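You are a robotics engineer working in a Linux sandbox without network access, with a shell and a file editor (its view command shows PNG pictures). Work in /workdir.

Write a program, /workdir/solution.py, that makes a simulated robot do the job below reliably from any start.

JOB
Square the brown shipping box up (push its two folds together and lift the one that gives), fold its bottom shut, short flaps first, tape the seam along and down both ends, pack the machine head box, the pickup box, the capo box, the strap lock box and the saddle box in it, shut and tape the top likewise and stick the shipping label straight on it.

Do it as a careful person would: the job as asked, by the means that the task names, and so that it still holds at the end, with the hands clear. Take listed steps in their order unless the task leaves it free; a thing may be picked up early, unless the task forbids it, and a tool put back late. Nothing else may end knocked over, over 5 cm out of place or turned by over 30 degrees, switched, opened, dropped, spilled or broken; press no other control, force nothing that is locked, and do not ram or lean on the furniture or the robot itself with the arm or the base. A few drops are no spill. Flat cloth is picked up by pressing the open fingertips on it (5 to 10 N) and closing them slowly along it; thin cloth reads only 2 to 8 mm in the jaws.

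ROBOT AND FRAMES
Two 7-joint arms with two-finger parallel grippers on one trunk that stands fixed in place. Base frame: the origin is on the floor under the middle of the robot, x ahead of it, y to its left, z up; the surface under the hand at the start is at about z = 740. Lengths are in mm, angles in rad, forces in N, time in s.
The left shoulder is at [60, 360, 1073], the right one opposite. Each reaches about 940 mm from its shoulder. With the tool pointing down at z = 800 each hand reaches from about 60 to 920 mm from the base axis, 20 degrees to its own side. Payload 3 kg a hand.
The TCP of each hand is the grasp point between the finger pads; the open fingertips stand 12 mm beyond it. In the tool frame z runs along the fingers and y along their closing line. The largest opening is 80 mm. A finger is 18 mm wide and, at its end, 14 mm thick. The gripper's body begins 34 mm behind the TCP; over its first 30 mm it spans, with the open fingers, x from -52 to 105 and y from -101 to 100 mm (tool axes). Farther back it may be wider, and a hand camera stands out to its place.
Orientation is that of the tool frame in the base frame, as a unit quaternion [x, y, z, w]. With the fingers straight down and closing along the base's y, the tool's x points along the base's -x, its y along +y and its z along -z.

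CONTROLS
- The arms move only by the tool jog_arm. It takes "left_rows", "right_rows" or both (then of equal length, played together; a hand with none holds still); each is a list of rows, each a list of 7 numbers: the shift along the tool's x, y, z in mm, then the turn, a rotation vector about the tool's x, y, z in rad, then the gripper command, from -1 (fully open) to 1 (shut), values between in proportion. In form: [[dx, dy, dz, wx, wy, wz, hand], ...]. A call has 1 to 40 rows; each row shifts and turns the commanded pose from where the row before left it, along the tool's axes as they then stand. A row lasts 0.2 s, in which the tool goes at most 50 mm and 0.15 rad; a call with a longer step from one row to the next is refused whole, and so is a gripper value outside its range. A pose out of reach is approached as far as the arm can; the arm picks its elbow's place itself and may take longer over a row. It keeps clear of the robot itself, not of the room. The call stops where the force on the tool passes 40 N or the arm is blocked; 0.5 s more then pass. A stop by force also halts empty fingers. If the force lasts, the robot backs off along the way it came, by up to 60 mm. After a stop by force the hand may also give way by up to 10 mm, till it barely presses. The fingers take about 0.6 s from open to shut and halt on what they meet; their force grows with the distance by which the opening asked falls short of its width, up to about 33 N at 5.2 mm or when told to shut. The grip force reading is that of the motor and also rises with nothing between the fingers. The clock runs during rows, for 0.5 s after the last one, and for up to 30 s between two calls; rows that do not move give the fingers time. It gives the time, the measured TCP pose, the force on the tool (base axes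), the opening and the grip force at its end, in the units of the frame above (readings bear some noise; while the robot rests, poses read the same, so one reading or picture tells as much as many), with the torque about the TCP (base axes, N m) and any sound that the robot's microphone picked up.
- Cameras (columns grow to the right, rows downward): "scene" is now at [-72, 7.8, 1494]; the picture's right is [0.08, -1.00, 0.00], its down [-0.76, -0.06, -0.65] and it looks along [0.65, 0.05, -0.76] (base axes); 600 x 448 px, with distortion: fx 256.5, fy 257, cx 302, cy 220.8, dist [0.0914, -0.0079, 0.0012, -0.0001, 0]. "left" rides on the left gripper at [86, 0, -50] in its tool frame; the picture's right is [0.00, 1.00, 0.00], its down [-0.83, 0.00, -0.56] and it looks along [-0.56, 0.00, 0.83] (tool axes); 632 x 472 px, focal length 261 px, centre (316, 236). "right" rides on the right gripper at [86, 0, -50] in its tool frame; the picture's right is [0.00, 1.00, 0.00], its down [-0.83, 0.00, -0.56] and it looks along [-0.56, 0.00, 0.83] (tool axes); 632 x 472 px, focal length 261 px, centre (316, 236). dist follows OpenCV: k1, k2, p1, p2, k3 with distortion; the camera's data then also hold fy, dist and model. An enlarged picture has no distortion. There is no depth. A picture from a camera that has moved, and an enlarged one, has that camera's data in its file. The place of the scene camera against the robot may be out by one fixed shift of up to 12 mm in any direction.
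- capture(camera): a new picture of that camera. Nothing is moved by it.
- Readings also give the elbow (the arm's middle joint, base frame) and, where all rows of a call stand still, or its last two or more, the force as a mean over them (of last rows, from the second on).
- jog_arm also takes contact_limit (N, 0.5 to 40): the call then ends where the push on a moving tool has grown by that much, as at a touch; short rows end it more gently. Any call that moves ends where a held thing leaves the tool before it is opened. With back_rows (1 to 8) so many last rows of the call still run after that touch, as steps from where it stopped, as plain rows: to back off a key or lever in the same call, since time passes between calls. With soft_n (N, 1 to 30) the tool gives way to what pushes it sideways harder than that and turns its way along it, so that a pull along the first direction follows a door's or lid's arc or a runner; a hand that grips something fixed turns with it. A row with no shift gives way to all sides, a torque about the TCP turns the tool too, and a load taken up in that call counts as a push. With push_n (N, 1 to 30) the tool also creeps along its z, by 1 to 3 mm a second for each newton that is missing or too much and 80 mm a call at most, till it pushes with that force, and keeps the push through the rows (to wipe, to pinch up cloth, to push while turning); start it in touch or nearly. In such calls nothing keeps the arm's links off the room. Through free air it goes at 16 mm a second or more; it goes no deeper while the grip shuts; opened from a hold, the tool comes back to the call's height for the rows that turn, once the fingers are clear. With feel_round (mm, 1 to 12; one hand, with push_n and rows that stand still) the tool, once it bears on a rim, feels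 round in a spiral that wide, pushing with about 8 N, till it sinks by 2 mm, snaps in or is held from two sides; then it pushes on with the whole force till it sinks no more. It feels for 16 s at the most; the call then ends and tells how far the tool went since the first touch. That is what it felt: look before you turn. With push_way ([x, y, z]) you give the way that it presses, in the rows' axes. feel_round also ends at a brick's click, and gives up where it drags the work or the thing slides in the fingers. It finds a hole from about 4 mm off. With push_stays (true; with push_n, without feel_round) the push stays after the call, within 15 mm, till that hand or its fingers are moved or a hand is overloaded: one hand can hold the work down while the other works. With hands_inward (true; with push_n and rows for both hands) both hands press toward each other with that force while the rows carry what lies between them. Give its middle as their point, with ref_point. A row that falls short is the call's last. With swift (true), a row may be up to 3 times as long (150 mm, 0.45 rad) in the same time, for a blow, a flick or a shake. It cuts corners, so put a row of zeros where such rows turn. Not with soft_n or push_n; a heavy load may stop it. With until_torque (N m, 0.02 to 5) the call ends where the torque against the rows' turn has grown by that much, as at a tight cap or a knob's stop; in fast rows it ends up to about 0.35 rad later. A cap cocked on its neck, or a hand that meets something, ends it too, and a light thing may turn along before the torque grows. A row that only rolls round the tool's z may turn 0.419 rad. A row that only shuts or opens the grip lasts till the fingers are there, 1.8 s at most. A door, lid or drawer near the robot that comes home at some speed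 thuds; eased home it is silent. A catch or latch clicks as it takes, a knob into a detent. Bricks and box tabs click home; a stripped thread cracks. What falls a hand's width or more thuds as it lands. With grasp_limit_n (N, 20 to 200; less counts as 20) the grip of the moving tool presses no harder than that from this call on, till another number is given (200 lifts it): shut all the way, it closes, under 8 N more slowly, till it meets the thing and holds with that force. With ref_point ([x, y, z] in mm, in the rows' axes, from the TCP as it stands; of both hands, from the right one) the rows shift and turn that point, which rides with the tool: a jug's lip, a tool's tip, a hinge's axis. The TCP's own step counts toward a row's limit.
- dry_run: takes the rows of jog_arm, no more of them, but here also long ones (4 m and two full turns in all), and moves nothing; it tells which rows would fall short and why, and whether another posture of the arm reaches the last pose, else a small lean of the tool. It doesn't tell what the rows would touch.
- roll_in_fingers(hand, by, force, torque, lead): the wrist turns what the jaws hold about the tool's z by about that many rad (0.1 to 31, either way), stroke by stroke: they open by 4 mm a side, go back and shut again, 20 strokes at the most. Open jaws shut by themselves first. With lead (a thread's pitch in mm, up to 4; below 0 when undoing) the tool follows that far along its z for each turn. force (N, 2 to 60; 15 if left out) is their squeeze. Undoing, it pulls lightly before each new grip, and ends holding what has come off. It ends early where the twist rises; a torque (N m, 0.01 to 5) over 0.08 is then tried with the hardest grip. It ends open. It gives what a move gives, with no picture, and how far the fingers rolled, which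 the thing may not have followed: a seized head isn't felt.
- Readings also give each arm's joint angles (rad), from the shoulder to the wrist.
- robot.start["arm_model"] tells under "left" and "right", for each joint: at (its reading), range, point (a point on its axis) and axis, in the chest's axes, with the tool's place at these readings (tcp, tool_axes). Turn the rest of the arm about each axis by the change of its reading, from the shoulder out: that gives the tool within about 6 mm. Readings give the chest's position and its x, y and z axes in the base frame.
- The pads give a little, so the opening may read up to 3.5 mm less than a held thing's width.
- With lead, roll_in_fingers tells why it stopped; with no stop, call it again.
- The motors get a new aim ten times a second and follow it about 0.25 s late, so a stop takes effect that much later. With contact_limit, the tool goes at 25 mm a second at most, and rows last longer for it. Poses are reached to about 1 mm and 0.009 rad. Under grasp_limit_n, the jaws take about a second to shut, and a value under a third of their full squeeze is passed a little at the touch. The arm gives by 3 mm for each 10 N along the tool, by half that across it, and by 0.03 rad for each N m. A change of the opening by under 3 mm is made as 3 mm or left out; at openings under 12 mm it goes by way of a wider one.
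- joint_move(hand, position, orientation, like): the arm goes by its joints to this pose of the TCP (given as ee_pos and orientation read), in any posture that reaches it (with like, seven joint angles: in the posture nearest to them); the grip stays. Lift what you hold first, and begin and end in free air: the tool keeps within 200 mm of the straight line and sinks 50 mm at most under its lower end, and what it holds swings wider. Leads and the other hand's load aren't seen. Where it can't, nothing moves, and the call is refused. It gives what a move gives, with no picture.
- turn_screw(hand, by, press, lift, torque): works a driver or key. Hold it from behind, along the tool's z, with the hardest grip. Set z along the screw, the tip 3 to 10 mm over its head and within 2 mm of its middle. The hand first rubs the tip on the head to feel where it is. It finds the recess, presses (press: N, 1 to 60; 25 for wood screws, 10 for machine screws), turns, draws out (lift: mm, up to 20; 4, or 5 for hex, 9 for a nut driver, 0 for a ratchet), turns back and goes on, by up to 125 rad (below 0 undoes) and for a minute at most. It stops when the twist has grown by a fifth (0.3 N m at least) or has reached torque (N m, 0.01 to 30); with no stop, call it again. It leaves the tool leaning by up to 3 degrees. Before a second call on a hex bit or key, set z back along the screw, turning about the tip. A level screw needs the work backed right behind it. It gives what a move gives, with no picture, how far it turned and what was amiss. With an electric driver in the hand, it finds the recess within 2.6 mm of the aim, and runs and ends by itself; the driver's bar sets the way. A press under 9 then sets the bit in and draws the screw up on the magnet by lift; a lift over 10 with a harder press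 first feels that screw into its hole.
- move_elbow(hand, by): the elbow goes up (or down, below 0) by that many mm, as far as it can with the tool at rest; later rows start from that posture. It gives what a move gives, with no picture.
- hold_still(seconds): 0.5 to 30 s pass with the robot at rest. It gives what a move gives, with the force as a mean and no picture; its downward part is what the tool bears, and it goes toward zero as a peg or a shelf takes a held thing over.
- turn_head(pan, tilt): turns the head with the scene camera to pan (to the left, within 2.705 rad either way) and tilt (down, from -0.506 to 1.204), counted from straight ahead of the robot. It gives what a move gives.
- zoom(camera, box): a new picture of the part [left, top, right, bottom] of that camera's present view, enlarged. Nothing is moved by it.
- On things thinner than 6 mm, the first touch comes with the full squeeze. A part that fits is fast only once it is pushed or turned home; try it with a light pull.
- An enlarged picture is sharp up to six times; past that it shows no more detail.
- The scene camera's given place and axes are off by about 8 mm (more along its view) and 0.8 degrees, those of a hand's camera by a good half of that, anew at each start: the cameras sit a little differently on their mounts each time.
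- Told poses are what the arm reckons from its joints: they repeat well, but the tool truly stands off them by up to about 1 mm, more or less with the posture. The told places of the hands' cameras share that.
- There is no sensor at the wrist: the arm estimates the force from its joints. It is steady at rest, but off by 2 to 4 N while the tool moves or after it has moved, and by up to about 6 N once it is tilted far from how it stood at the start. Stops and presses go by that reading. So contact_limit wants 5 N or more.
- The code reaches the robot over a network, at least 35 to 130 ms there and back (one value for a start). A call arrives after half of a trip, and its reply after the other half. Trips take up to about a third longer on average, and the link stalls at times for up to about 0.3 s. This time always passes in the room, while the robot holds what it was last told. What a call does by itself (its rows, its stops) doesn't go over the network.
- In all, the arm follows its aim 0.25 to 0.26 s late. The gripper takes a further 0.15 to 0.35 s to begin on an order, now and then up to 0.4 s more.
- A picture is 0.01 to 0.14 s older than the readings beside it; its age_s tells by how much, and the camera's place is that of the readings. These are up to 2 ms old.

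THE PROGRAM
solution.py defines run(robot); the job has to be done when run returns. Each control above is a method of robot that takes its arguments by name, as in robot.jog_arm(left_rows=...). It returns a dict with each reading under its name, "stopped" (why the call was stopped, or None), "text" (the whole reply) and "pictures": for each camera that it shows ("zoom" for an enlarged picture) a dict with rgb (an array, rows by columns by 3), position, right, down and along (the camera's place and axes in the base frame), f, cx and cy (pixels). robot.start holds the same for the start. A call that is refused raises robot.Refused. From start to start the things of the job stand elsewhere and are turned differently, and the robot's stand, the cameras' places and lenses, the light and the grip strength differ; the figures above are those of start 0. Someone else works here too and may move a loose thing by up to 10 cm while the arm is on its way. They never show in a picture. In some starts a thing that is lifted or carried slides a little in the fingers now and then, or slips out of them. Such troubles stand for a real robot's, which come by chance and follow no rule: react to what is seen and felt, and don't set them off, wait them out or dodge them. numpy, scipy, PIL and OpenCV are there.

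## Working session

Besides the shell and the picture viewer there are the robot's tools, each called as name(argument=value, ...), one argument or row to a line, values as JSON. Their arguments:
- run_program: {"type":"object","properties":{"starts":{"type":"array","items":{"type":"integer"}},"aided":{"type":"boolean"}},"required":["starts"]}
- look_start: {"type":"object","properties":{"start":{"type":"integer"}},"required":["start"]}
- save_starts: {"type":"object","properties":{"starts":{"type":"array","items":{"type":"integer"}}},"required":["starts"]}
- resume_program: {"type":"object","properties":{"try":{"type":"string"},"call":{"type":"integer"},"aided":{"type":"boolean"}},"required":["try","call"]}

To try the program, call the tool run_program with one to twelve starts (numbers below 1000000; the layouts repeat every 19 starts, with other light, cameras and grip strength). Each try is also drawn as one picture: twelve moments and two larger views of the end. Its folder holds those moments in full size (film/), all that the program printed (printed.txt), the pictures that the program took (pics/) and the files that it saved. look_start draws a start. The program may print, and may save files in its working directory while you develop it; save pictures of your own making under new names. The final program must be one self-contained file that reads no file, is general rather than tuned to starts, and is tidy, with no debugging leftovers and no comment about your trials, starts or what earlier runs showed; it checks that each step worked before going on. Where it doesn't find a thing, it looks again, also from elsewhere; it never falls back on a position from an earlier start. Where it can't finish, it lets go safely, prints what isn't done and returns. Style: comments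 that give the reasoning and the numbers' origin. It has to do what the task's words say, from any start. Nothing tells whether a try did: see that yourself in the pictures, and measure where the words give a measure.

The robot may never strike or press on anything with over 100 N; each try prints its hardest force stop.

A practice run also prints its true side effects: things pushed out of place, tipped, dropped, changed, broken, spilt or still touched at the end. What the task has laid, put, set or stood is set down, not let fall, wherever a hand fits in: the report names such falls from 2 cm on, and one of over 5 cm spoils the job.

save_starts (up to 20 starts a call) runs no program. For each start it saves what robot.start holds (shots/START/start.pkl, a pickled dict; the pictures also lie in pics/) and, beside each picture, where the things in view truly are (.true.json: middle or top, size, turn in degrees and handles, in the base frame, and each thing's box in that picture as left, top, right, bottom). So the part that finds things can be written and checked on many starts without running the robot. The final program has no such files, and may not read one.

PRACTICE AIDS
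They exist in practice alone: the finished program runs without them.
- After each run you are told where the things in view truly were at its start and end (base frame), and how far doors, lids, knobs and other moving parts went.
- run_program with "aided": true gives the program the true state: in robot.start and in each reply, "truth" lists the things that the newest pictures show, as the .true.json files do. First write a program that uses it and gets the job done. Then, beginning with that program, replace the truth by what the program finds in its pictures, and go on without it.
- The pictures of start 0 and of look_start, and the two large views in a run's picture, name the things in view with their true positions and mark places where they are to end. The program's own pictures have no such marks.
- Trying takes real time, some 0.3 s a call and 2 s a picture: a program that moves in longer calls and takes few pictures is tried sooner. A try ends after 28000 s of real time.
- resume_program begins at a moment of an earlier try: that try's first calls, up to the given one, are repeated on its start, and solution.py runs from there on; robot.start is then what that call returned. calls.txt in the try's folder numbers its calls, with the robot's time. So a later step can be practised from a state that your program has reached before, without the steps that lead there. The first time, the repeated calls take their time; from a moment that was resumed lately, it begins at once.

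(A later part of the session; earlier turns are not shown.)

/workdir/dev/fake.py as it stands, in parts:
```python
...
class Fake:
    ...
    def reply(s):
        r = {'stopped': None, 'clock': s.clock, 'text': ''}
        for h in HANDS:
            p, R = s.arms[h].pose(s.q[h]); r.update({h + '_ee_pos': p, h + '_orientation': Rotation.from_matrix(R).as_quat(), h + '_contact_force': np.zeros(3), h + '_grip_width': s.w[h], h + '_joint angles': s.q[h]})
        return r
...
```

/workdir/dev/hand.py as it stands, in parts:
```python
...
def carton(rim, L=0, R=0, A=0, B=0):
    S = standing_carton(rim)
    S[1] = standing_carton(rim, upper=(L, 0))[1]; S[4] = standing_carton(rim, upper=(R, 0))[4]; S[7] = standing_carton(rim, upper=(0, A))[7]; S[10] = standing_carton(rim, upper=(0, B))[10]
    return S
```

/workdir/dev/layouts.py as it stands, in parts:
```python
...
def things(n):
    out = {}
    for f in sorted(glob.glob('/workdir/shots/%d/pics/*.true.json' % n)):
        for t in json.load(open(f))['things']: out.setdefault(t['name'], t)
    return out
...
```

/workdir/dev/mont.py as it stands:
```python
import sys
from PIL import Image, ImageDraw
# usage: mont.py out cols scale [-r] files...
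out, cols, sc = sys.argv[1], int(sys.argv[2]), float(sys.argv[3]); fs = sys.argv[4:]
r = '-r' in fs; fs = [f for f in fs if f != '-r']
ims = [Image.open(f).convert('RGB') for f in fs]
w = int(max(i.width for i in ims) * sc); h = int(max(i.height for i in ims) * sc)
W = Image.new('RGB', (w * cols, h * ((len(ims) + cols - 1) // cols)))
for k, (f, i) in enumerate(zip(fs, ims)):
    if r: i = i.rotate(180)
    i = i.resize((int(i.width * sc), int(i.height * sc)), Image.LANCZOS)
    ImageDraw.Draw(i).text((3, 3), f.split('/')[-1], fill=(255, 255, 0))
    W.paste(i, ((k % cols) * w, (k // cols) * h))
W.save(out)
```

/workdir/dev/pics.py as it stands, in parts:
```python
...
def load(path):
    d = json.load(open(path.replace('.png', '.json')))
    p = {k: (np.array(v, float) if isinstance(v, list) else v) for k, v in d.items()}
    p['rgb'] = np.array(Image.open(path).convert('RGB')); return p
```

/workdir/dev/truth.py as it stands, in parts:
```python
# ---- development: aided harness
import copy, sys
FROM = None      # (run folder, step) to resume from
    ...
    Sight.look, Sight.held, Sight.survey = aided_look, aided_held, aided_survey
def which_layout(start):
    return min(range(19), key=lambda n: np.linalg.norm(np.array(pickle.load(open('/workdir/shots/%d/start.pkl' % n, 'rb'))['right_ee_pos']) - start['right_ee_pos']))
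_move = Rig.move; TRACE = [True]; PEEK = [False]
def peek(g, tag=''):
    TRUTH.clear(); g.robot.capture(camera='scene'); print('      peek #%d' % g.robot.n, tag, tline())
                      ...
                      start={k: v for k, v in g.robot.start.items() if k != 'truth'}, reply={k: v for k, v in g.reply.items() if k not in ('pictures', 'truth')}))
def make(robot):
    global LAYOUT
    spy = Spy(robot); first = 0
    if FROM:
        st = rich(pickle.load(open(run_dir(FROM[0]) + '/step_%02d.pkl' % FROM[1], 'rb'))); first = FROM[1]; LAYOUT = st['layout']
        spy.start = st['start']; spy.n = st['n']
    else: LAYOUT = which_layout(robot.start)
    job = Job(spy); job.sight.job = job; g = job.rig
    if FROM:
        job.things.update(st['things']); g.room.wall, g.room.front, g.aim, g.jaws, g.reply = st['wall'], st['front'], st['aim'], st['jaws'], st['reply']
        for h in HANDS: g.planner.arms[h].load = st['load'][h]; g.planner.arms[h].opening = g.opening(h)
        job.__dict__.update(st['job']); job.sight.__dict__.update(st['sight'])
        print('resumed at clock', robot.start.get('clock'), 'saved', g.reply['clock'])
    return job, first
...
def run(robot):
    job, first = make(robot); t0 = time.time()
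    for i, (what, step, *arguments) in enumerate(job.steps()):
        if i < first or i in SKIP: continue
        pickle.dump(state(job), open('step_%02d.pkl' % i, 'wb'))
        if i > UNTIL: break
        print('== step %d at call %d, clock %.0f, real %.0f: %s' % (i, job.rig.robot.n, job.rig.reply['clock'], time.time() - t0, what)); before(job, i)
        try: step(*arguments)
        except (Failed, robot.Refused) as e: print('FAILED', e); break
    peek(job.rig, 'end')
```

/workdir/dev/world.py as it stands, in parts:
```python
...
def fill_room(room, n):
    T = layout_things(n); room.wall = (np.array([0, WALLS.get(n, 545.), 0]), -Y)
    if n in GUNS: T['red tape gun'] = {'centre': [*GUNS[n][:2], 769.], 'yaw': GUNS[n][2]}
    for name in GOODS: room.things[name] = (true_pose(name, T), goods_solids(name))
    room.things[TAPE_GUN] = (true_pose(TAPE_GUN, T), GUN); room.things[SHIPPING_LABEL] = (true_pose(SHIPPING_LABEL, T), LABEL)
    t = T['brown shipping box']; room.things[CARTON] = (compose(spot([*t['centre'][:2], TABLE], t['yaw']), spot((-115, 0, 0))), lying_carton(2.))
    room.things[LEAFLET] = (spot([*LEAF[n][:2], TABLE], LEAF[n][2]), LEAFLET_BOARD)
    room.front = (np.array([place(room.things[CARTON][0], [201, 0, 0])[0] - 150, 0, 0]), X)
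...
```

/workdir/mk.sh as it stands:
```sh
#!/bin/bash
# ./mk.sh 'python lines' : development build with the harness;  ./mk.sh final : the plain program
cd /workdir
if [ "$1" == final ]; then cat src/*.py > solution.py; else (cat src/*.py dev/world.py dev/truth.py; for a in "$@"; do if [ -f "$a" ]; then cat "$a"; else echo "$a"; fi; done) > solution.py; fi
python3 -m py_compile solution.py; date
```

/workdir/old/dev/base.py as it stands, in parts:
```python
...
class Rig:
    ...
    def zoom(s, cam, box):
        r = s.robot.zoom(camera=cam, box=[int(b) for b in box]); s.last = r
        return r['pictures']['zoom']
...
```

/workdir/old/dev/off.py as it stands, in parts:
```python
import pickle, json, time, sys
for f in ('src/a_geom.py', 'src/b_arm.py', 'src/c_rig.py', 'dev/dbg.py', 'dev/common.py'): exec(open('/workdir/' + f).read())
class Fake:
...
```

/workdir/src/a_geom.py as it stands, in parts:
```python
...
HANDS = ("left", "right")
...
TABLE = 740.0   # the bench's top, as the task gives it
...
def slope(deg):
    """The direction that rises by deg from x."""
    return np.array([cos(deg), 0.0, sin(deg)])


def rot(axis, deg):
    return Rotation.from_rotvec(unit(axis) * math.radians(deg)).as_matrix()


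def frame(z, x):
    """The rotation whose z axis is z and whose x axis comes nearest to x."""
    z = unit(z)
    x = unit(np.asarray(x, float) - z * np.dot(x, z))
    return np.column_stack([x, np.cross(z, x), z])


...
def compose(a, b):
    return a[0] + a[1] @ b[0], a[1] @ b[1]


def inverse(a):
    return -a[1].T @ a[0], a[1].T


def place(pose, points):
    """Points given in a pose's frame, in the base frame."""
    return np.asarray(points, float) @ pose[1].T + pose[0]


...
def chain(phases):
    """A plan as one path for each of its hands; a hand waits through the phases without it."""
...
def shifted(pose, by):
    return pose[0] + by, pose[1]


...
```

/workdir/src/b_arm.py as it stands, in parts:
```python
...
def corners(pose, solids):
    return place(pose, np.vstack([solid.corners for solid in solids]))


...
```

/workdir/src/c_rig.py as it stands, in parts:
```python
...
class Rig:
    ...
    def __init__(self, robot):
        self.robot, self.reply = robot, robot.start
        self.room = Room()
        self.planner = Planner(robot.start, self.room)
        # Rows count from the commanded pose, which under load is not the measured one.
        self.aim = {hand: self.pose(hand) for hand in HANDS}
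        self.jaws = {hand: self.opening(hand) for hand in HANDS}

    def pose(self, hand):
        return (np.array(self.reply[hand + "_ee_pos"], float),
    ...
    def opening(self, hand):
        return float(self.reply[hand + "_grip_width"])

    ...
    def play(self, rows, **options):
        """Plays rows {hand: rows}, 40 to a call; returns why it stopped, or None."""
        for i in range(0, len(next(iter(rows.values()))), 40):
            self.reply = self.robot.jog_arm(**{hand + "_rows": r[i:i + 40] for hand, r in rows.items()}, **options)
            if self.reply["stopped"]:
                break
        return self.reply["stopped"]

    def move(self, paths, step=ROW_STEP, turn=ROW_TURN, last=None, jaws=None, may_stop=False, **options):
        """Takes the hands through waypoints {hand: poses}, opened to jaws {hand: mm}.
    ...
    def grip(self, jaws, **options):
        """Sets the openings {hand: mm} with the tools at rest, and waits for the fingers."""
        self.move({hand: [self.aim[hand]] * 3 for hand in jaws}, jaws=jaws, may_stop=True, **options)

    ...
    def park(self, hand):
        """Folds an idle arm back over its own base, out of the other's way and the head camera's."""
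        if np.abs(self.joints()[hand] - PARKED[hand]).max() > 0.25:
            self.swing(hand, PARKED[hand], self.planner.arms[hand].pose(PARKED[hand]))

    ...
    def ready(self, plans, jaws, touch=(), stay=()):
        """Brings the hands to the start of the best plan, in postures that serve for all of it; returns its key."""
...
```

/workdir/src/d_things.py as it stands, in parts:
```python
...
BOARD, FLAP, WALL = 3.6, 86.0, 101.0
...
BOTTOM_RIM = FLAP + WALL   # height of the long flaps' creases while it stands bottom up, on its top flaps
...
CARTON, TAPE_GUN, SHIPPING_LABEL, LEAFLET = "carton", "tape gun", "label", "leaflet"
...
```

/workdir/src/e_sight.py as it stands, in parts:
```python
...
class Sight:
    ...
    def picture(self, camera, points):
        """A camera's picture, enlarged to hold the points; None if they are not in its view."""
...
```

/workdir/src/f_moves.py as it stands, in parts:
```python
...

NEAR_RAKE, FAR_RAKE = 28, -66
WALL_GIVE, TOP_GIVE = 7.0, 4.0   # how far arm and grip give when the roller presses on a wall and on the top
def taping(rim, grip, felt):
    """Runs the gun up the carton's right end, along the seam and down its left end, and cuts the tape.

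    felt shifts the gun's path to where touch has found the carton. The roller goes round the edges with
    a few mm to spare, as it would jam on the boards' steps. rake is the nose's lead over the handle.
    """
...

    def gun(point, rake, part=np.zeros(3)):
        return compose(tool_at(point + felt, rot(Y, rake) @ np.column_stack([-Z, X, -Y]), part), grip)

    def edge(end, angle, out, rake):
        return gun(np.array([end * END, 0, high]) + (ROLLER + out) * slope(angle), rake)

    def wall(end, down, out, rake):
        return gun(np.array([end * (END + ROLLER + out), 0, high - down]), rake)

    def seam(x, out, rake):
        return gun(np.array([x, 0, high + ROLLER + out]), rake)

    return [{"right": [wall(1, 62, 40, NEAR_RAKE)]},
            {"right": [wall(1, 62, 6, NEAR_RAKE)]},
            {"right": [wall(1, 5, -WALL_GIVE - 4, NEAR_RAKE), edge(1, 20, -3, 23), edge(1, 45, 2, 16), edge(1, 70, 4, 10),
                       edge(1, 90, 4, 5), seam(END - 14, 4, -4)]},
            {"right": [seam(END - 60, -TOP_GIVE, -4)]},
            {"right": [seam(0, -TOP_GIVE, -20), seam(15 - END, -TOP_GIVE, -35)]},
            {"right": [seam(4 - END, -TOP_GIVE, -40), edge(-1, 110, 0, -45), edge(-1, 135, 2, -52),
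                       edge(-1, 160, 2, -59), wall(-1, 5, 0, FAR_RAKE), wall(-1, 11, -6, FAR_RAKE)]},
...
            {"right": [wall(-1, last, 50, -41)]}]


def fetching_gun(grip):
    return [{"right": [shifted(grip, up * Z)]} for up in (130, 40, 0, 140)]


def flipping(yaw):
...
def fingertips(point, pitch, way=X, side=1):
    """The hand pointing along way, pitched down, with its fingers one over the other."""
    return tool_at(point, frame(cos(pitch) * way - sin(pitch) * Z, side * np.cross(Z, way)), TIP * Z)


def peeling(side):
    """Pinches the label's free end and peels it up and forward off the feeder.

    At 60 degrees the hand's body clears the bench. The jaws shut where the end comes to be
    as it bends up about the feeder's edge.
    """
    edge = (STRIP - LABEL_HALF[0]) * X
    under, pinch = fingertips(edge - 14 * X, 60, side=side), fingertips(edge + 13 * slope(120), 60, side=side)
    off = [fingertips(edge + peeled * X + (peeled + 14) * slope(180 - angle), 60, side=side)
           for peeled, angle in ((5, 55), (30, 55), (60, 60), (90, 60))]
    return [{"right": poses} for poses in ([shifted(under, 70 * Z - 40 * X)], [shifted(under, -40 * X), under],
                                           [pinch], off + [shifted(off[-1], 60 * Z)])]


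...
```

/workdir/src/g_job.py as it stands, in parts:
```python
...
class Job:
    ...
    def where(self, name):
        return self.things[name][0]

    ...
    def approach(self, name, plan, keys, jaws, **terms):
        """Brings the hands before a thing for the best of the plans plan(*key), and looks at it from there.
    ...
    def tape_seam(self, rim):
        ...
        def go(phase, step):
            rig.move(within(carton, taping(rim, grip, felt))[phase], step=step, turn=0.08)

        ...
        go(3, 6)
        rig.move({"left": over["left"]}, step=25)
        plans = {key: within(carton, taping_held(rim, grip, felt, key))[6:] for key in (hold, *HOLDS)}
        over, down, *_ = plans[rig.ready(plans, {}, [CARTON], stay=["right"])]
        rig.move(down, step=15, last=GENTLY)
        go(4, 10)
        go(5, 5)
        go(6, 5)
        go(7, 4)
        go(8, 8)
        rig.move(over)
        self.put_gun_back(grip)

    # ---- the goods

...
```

```bash
cd /workdir; python3 - <<'E'
import pickle
f=open('runs/074_start6/log.pkl','rb')
while True:
    n,name,r=pickle.load(f)
    if n==438: print([k for k in r if not k.startswith(('left','right'))], r.get('heard')); break
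E
cat > /tmp/t.py <<'E'
def run(robot):
    job, _ = make(robot); rig = job.rig; fill_room(rig.room, LAYOUT)
    _, (over, under, pinch, peel) = job.approach(SHIPPING_LABEL, peeling, [(1,), (-1,)], {"right": 40})
    def shot(): rig.robot.zoom(camera='right', box=[166, 230, 466, 460])
    rig.move(chain([over, under]), step=20)
    rig.move(pinch, step=4, jaws={"right": 20}); p = pinch['right'][0]
    rig.move({'right': [shifted(p, 5 * slope(30))]}); rig.grip({"right": 12}); shot(); rig.grip({"right": 6}); shot()
    for off in (7, 9, 11, 9, 5, 3, 1, -1, 5):
        print(off); rig.move({'right': [shifted(p, off * slope(30))] * 3})
    rig.grip({"right": 0}); shot()
    rig.move(peel, step=5); shot()
E
./mk.sh 'aid()' 'SAVE=False' /tmp/t.py
```

```text
['stopped', 'text', 'clock', 'chest position', 'chest axes', 'head pan, tilt', 'heard', 'hardest press of base, trunk or arm so far', 'stops so far', 'truth', 'pictures'] snap
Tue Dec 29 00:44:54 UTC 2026
```

run_program(
  starts=[6],
  aided=true,
)

```text
start 6: the program ran to its end; ended at 35 s after 27 calls; force stops 0; side effects: post label is still touched; picture: runs/075_start6/film.png
truly, at the start (base frame, mm): brown shipping box middle [535.0, 171.0, 742.0], turned -90.0 degrees; machine head box middle [726.0, 376.0, 759.0], turned -90.0 degrees; brown shipping box inside top [490.0, 171.0, 829.0], turned -90.0 degrees; pickup box middle [411.0, 440.0, 758.0], turned -83.0 degrees; capo box middle [594.0, 447.0, 754.0], turned -87.0 degrees; strap lock box middle [798.0, 248.0, 755.0], turned -62.0 degrees; saddle box middle [821.0, 36.0, 752.0], turned -68.0 degrees; shipping label middle [680.0, -380.0, 815.0], turned -90.0 degrees; brown shipping box back wall middle [535.0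, -1.0, 752.0], turned to 178.0 degrees (shut 90.0, open 0.0); red tape gun middle [548.0, -216.0, 769.0], turned 2.0 degrees; brown shipping box back bottom flap middle [441.0, -1.0, 752.0], turned to 0.0 degrees (shut 90.0, open 0.0); brown shipping box back top flap middle [629.0, -1.0, 752.0], turned to 0.0 degrees (shut 90.0, open 0.0); brown shipping box left bottom flap middle [445.0, 200.0, 749.0], turned to 0.0 degrees (shut 90.0, open 0.0); brown shipping box front bottom flap middle [441.0, 171.0, 742.0], turned to 0.0 degrees (shut 90.0, open 0.0); brown shipping box left wall middle [535.0, 200.0, 749.0], turned to 2.0 degrees (shut 90.0, open 0.0); brown shipping box front top flap middle [629.0, 171.0, 742.0], turned to 0.0 degrees (shut 90.0, open 0.0)
truly, at the end (base frame, mm): brown shipping box middle [535.0, 171.0, 742.0], turned -90.0 degrees; machine head box middle [726.0, 376.0, 759.0], turned -90.0 degrees; brown shipping box inside top [490.0, 171.0, 829.0], turned -90.0 degrees; pickup box middle [411.0, 440.0, 758.0], turned -83.0 degrees; capo box middle [594.0, 447.0, 754.0], turned -87.0 degrees; strap lock box middle [798.0, 248.0, 755.0], turned -62.0 degrees; saddle box middle [821.0, 36.0, 752.0], turned -68.0 degrees; shipping label middle [703.0, -380.0, 929.0], turned -90.0 degrees; label feeder middle [706.0, -380.0, 777.0], turned -90.0 degrees; red tape gun middle [548.0, -216.0, 769.0], turned 2.0 degrees; bass pickup middle [880.0, -520.0, 753.0], turned -90.0 degrees; bass pickup middle [660.0, -635.0, 753.0], turned -90.0 degrees; rusty bass pickup middle [1020.0, -520.0, 753.0], turned -90.0 degrees; scrap tray middle [670.0, -745.0, 752.0], turned -90.0 degrees; bass pickguard middle [890.0, -695.0, 749.0], turned -90.0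 degrees; brown shipping box back top flap middle [629.0, -1.0, 752.0], turned to 0.0 degrees (shut 90.0, open 0.0)
truly, parts that move: brown shipping box back wall turns from 90 (shut) to 0 (open) degrees: 178 at the start, 178 to 178 on the way, 178 at the end; brown shipping box back bottom flap turns from 90 (shut) to 0 (open) degrees: 0 at the start, 0 to 0 on the way, 0 at the end; brown shipping box back top flap turns from 90 (shut) to 0 (open) degrees: 0 at the start, 0 to 0 on the way, 0 at the end; brown shipping box left bottom flap turns from 90 (shut) to 0 (open) degrees: 0 at the start, 0 to 0 on the way, 0 at the end; brown shipping box front bottom flap turns from 90 (shut) to 0 (open) degrees: 0 at the start, 0 to 0 on the way, 0 at the end; brown shipping box left wall turns from 90 (shut) to 0 (open) degrees: 2 at the start, 2 to 2 on the way, 2 at the end; brown shipping box front top flap turns from 90 (shut) to 0 (open) degrees: 0 at the start, 0 to 0 on the way, 0 at the end; brown shipping box left top flap turns from 90 (shut) to 0 (open) degrees: 0 at the start, 0 to 0 on the way, 0 at the end
   plan (1,) 1.5
     7 #4 key = self.ready({key: within(befo r F[ 1.6  0.6 -0.7] d[-0.1 -0.5  0. ] w39.9
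   look #7 label moved [0. 0.] 0.0 
     9 #8 move(chain([over, under]), step=20 r F[ 0.5 -1.  -1.2] d[ 0.3  0.1 -0.6] w39.9
    11 #9 move(pinch, step=4, jaws={"right": r F[-4.3  0.   2.2] d[-1.5 -0.3 -0.1] w20.5
    11 #10 move({'right': [shifted(p, 5 * slo r F[-4.5  0.   2.9] d[-1.8 -0.2  1.4] w20.5
    13 #11 move({'right': [shifted(p, 5 * slo r F[ 0.8  0.4 -1.4] d[-0.5  0.1 -0.6] w12.5
    14 #13 move({'right': [shifted(p, 5 * slo r F[ 0.7  0.4 -1.4] d[-0.5  0.  -0.6] w6.9
7
    16 #15 print(off); move({'right': [shifte r F[ 1.   0.5 -1. ] d[ 0.   0.2 -0.4] w6.9
9
    17 #16 print(off); move({'right': [shifte r F[ 0.2  0.2 -1.9] d[ 0.3  0.3 -0.5] w6.9
11
    18 #17 print(off); move({'right': [shifte r F[-0.3  0.5 -2.6] d[-0.7  0.5 -0.5] w6.9
9
    19 #18 print(off); move({'right': [shifte r F[ 0.  -0.4 -2. ] d[ 0.2  0.4 -0.7] w6.9
5
    20 #19 print(off); move({'right': [shifte r F[ 0.9 -0.3 -1.2] d[ 0.1 -0.1 -0.9] w6.9
3
    22 #20 print(off); move({'right': [shifte r F[ 1.6 -0.5 -0.8] d[-0.2 -0.4 -0.8] w6.9
1
    23 #21 print(off); move({'right': [shifte r F[ 0.  -0.7 -0.8] d[-0.2 -0.4 -0.9] w6.9
-1
    25 #22 print(off); move({'right': [shifte r F[2.5 0.7 5.9] d[ 1.4 -0.2  3.6] w2.0
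5
    26 #23 print(off); move({'right': [shifte r F[ 0.7 -0.8 -1.4] d[-0.1  0.2 -0.4] w6.3
    28 #24 grip({"right": 0}); shot()         r F[ 2.4 -0.2  1.4] d[0.9 0.3 1.4] w0.3
    35 #26 move(peel, step=5); shot()         r F[ 1.  -0.2 -2.5] d[-0.5 -0.2 -0.6] w0.3
```

```bash
cd /workdir && python3 - <<'E'
def sub(f,a,b):
    s=open(f).read(); assert s.count(a)==1,(f,a,s.count(a)); open(f,'w').write(s.replace(a,b))
sub('src/f_moves.py','''    high, last = rim + BOARD, 64 if rim == BOTTOM_RIM else 84
''','''    high = rim + BOARD
''')
sub('src/f_moves.py','''            {"right": [wall(-1, last, -5 - last / 8, FAR_RAKE)]},
            {"right": [wall(-1, last, -7, -50), wall(-1, last, -4, -39), wall(-1, last, -14, -39)]},
            {"right": [wall(-1, last, 50, -41)]}]''' if False else open('src/f_moves.py').read().split('''wall(-1, 11, -6, FAR_RAKE)]},
''')[1].split('\n\n\ndef fetching')[0],'''            {"right": [wall(-1, TAPE_END, -12, FAR_RAKE)]},
            {"right": [wall(-1, TAPE_END, -7, -50), wall(-1, TAPE_END, -4, CUT_RAKE)]},
            {"right": [wall(-1, TAPE_END, 50, CUT_RAKE)]}]''')
sub('src/f_moves.py','''NEAR_RAKE, FAR_RAKE = 28, -66''','''NEAR_RAKE, FAR_RAKE, CUT_RAKE = 28, -66, -39
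TAPE_END = 58.0   # the leaflet shows the tape a good half of the way down the end walls''')
sub('src/f_moves.py','''    return [{"right": [wall(1, 62, 40, NEAR_RAKE)]},
            {"right": [wall(1, 62, 6, NEAR_RAKE)]},''','''    return [{"right": [wall(1, TAPE_END, 40, NEAR_RAKE)]},
            {"right": [wall(1, TAPE_END, 6, NEAR_RAKE)]},''')
sub('src/f_moves.py','fingertips(edge + 13 * slope(120), 60, side=side)','fingertips(edge + 6 * slope(30) + 12 * slope(120), 60, side=side)')
sub('src/c_rig.py','''            if self.reply["stopped"]:
                break
        return''','''            self.heard += self.reply.get("heard", "")
            if self.reply["stopped"]:
                break
        return''')
sub('src/c_rig.py','''        self.jaws = {hand: self.opening(hand) for hand in HANDS}
''','''        self.jaws = {hand: self.opening(hand) for hand in HANDS}
        self.heard = ""   # the sounds since a step last began to listen
''')
sub('src/g_job.py','''        go(7, 4)
''','''        go(7, 4)
        rig.heard = ""
        for _ in range(5):   # the blade has to bear on the wall
            if "snap" not in rig.heard:
                rig.move({"right": [shifted(rig.aim["right"], 3 * carton[1][:, 0])] * 2})
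''')
sub('src/g_job.py','''        rig.grip({"right": 0})
        rig.move(peel''','''        rig.grip({"right": 12})
        rig.grip({"right": 0})
        rig.move(peel''')
# harness: trace to a file
sub('dev/truth.py','''def make(robot):
    global LAYOUT
''','''def say(*a): sys.__stdout__.write(' '.join(map(str, a)) + '\\n'); print(*a)
def make(robot):
    global LAYOUT
    sys.stdout = open('trace.txt', 'w', buffering=1)
''')
sub('dev/truth.py',"print('FAILED', e); break","say('FAILED step', i, e); break")
sub('dev/truth.py','''def which_layout(start):
''','''def which_layout(start):
    m = re.search(r'start(\\d+)', os.getcwd())
    if m: return int(m.group(1)) % 19
''')
sub('dev/truth.py','import copy, sys','import copy, sys, re')
E
cat > /tmp/t.py <<'E'
def viewing(hand, mount, point, yaw, distance, tilt):
    R = rot(Z, yaw) @ rot(Y, 34 - tilt) @ frame(-Z, -X)
    camera = R @ mount[1]
    return [{hand: [compose((point - distance * camera[:, 2], camera), inverse(mount))]}]
def run(robot):
    job, _ = make(robot); rig = job.rig; sight = job.sight; print(os.getcwd(), LAYOUT); fill_room(rig.room, LAYOUT); rob = rig.robot
    for h in HANDS: rig.park(h)
    rob.capture(camera='scene'); rob.zoom(camera='scene', box=[0, 0, 600, 448])
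    sight.picture('scene', [(x, y, TABLE) for x in (350, 950) for y in (-420, 520)])
    for n in (CARTON, TAPE_GUN): sight.picture('scene', corners(*job.things[n]))
    middle = place(job.where(CARTON), (201, 0, 0))
    for hand, sign in (('left', 1), ('right', -1)):
        for yaw, distance in ((-90 * sign, 380), (0, 300), (90 * sign, 340)):
            try:
                key = rig.ready({(d, t): viewing(hand, sight.mounts[hand], middle, yaw + d, distance, t) for t in (25, 35, 15) for d in (0, 20, -20, 40, -40)}, {hand: 80})
                rob.capture(camera=hand)
            except Failed as e: say('FAILED', hand, yaw, e)
    rig.park('right'); rob.turn_head(pan=0, tilt=-0.5)
E
./mk.sh 'aid()' 'SAVE=False' /tmp/t.py
```

```text
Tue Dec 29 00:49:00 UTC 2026Traceback (most recent call last):
  File "<stdin>", line 3, in <module>
  File "<stdin>", line 2, in sub
AssertionError: ('src/f_moves.py', '    high, last = rim + BOARD, 64 if rim == BOTTOM_RIM else 84\n', 0)
```

run_program(
  starts=[19,20],
  aided=true,
)

```text
start 19: the program ran to its end; ended at 44 s after 31 calls; force stops 0; side effects: none; picture: runs/076_start19/film.png
truly, at the start (base frame, mm): brown shipping box middle [506.0, 141.0, 742.0], turned -83.0 degrees; machine head box middle [596.0, 388.0, 759.0], turned 7.0 degrees; brown shipping box inside top [462.0, 135.0, 829.0], turned -83.0 degrees; pickup box middle [368.0, 341.0, 758.0], turned -40.0 degrees; capo box middle [478.0, 414.0, 754.0], turned -96.0 degrees; strap lock box middle [774.0, 233.0, 755.0], turned -43.0 degrees; saddle box middle [743.0, 114.0, 752.0], turned -127.0 degrees; shipping label middle [761.0, -362.0, 815.0], turned -118.0 degrees; brown shipping box left bottom flap middle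 [413.0, 159.0, 749.0], turned to 0.0 degrees (shut 90.0, open 0.0); red tape gun middle [565.0, -212.0, 769.0], turned -1.0 degrees; brown shipping box back wall middle [527.0, -30.0, 752.0], turned to 178.0 degrees (shut 90.0, open 0.0); brown shipping box left wall middle [503.0, 170.0, 749.0], turned to 2.0 degrees (shut 90.0, open 0.0); brown shipping box back top flap middle [621.0, -18.0, 752.0], turned to 0.0 degrees (shut 90.0, open 0.0); brown shipping box front bottom flap middle [413.0, 129.0, 742.0], turned to 0.0 degrees (shut 90.0, open 0.0); brown shipping box back bottom flap middle [434.0, -41.0, 752.0], turned to 0.0 degrees (shut 90.0, open 0.0); brown shipping box left top flap middle [593.0, 181.0, 749.0], turned to 0.0 degrees (shut 90.0, open 0.0)
truly, at the end (base frame, mm): machine head box middle [596.0, 388.0, 759.0], turned 7.0 degrees; brown shipping box inside top [462.0, 135.0, 829.0], turned -83.0 degrees; pickup box middle [368.0, 341.0, 758.0], turned -40.0 degrees; capo box middle [478.0, 414.0, 754.0], turned -96.0 degrees; strap lock box middle [774.0, 233.0, 755.0], turned -43.0 degrees; saddle box middle [743.0, 114.0, 752.0], turned -127.0 degrees; shipping label middle [761.0, -362.0, 815.0], turned -118.0 degrees
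truly, parts that move: brown shipping box left bottom flap turns from 90 (shut) to 0 (open) degrees: 0 at the start, 0 to 0 on the way, 0 at the end; brown shipping box back wall turns from 90 (shut) to 0 (open) degrees: 178 at the start, 178 to 178 on the way, 178 at the end; brown shipping box left wall turns from 90 (shut) to 0 (open) degrees: 2 at the start, 2 to 2 on the way, 2 at the end; brown shipping box back top flap turns from 90 (shut) to 0 (open) degrees: 0 at the start, 0 to 0 on the way, 0 at the end; brown shipping box front bottom flap turns from 90 (shut) to 0 (open) degrees: 0 at the start, 0 to 0 on the way, 0 at the end; brown shipping box back bottom flap turns from 90 (shut) to 0 (open) degrees: 0 at the start, 0 to 0 on the way, 0 at the end; brown shipping box left top flap turns from 90 (shut) to 0 (open) degrees: 0 at the start, 0 to 0 on the way, 0 at the end; brown shipping box front top flap turns from 90 (shut) to 0 (open) degrees: 0 at the start, 0 to 0 on the way, 0 at the end
/workdir/runs/076_start19 5
   plan (0, 25) 1.5
   plan (0, 25) 1.5
   plan (0, 25) 1.5
   plan (0, 25) 1.5
   plan (0, 25) 1.5
   plan (0, 25) 1.5

start 20: the program ran to its end; ended at 41 s after 27 calls; force stops 0; side effects: none; picture: runs/076_start20/film.png
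truly, at the start (base frame, mm): brown shipping box middle [463.0, 150.0, 742.0], turned -107.0 degrees; machine head box middle [660.0, 321.0, 759.0], turned 85.0 degrees; brown shipping box inside top [421.0, 163.0, 829.0], turned -107.0 degrees; pickup box middle [325.0, 374.0, 758.0], turned -93.0 degrees; capo box middle [446.0, 464.0, 754.0], turned 168.0 degrees; strap lock box middle [560.0, 340.0, 755.0], turned 90.0 degrees; saddle box middle [460.0, 362.0, 752.0], turned 95.0 degrees; shipping label middle [696.0, -353.0, 815.0], turned -79.0 degrees; brown shipping box back wall middle [414.0, -14.0, 752.0], turned to 178.0 degrees (shut 90.0, open 0.0); brown shipping box back top flap middle [505.0, -41.0, 752.0], turned to 0.0 degrees (shut 90.0, open 0.0); brown shipping box back bottom flap middle [324.0, 13.0, 752.0], turned to 0.0 degrees (shut 90.0, open 0.0); red tape gun middle [444.0, -215.0, 769.0], turned -5.0 degrees; brown shipping box left bottom flap middle [385.0, 204.0, 749.0], turned to 0.0 degrees (shut 90.0, open 0.0); brown shipping box left wall middle [472.0, 178.0, 749.0], turned to 2.0 degrees (shut 90.0, open 0.0); brown shipping box front top flap middle [554.0, 123.0, 742.0], turned to 0.0 degrees (shut 90.0, open 0.0); brown shipping box front bottom flap middle [373.0, 177.0, 742.0], turned to 0.0 degrees (shut 90.0, open 0.0)
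truly, at the end (base frame, mm): machine head box middle [660.0, 321.0, 759.0], turned 85.0 degrees; brown shipping box inside top [421.0, 163.0, 829.0], turned -107.0 degrees; pickup box middle [325.0, 374.0, 758.0], turned -93.0 degrees; capo box middle [446.0, 464.0, 754.0], turned 168.0 degrees; strap lock box middle [560.0, 340.0, 755.0], turned 90.0 degrees; saddle box middle [460.0, 362.0, 752.0], turned 95.0 degrees; shipping label middle [696.0, -353.0, 815.0], turned -79.0 degrees
truly, parts that move: brown shipping box back wall turns from 90 (shut) to 0 (open) degrees: 178 at the start, 178 to 178 on the way, 178 at the end; brown shipping box back top flap turns from 90 (shut) to 0 (open) degrees: 0 at the start, 0 to 0 on the way, 0 at the end; brown shipping box back bottom flap turns from 90 (shut) to 0 (open) degrees: 0 at the start, 0 to 0 on the way, 0 at the end; brown shipping box left bottom flap turns from 90 (shut) to 0 (open) degrees: 0 at the start, 0 to 0 on the way, 0 at the end; brown shipping box left wall turns from 90 (shut) to 0 (open) degrees: 2 at the start, 2 to 2 on the way, 2 at the end; brown shipping box front top flap turns from 90 (shut) to 0 (open) degrees: 0 at the start, 0 to 0 on the way, 0 at the end; brown shipping box front bottom flap turns from 90 (shut) to 0 (open) degrees: 0 at the start, 0 to 0 on the way, 0 at the end; brown shipping box left top flap turns from 90 (shut) to 0 (open) degrees: 0 at the start, 0 to 0 on the way, 0 at the end
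/workdir/runs/076_start20 11
   plan (0, 25) 1.5
   plan (0, 25) 1.5
   plan (0, 25) 1.5
   plan (0, 25) 1.5
   plan (0, 25) 1.5
   plan (0, 25) 1.5
```

```bash
cd /workdir && cat > dev/ed.py <<'E'
def sub(f,a,b):
    s=open(f).read(); assert s.count(a)==1,(f,a[:80],s.count(a)); open(f,'w').write(s.replace(a,b))
def span(f,a,z,b):
    """replaces from a up to (not including) z"""
    s=open(f).read(); assert s.count(a)==1,(f,a[:80],s.count(a)); i=s.index(a); j=s.index(z,i+1) if z else len(s); open(f,'w').write(s[:i]+b+s[j:])
E
PYTHONPATH=dev python3 - <<'E'
from ed import *
sub('src/f_moves.py','high, last = rim + BOARD, 64 if rim == BOTTOM_RIM else 56','high = rim + BOARD')
span('src/f_moves.py','''            {"right": [wall(-1, last, -5''','\n\n\ndef fetching','''            {"right": [wall(-1, TAPE_END, -12, FAR_RAKE)]},
            {"right": [wall(-1, TAPE_END, -7, -50), wall(-1, TAPE_END, -4, CUT_RAKE)]},
            {"right": [wall(-1, TAPE_END, 50, CUT_RAKE)]}]''')
sub('src/f_moves.py','''NEAR_RAKE, FAR_RAKE = 28, -66''','''NEAR_RAKE, FAR_RAKE, CUT_RAKE = 28, -66, -39
TAPE_END = 58.0   # the leaflet shows the tape a good half of the way down the end walls''')
sub('src/f_moves.py','''    return [{"right": [wall(1, 62, 40, NEAR_RAKE)]},
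            {"right": [wall(1, 62, 6, NEAR_RAKE)]},''','''    return [{"right": [wall(1, TAPE_END, 40, NEAR_RAKE)]},
            {"right": [wall(1, TAPE_END, 6, NEAR_RAKE)]},''')
sub('src/f_moves.py','fingertips(edge + 13 * slope(120), 60, side=side)','fingertips(edge + 6 * slope(30) + 12 * slope(120), 60, side=side)')
sub('src/c_rig.py','''            if self.reply["stopped"]:
                break
        return''','''            self.heard += self.reply.get("heard", "")
            if self.reply["stopped"]:
                break
        return''')
sub('src/c_rig.py','''        self.jaws = {hand: self.opening(hand) for hand in HANDS}
''','''        self.jaws = {hand: self.opening(hand) for hand in HANDS}
        self.heard = ""   # the sounds since a step last began to listen
''')
sub('src/g_job.py','''        go(7, 4)
''','''        rig.heard = ""
        go(7, 4)
        for _ in range(5):   # the blade has to bear on the wall
            if "snap" not in rig.heard:
                rig.move({"right": [shifted(rig.aim["right"], 3 * carton[1][:, 0])] * 2})
''')
sub('src/g_job.py','''        rig.grip({"right": 0})
        rig.move(peel''','''        rig.grip({"right": 12})
        rig.grip({"right": 0})
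        rig.move(peel''')
sub('dev/truth.py','''def make(robot):
    global LAYOUT
''','''def say(*a): sys.__stdout__.write(' '.join(map(str, a)) + '\\n'); print(*a)
def make(robot):
    global LAYOUT
    sys.stdout = open('trace.txt', 'w', buffering=1)
''')
sub('dev/truth.py',"print('FAILED', e); break","say('FAILED step', i, e); break")
sub('dev/truth.py','''def which_layout(start):
''','''def which_layout(start):
    m = re.search(r'start(\\d+)', os.getcwd())
    if m: return int(m.group(1)) % 19
''')
sub('dev/truth.py','import copy, sys','import copy, sys, re')
print('ok')
E
python3 - <<'E'
import sys; sys.path.insert(0,'/workdir/dev')
from layouts import things
for n in (0,1): print({k:(v['centre'],v.get('yaw')) for k,v in things(n).items() if k in ('brown shipping box','red tape gun','saddle box','shipping label')})
E
python3 dev/mont.py /tmp/m.png 4 0.75 $(ls runs/076_start19/pics/*.png | sort -V | head -12)
```

```text
ok
{'brown shipping box': ([506.0, 141.0, 742.0], -83.0), 'saddle box': ([742.0, 114.0, 752.0], -127.0), 'shipping label': ([761.0, -362.0, 815.0], -118.0), 'red tape gun': ([565.0, -212.0, 769.0], -1.0)}
{'brown shipping box': ([463.0, 150.0, 742.0], -107.0), 'saddle box': ([460.0, 362.0, 752.0], 95.0), 'shipping label': ([696.0, -353.0, 815.0], -79.0)}
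```

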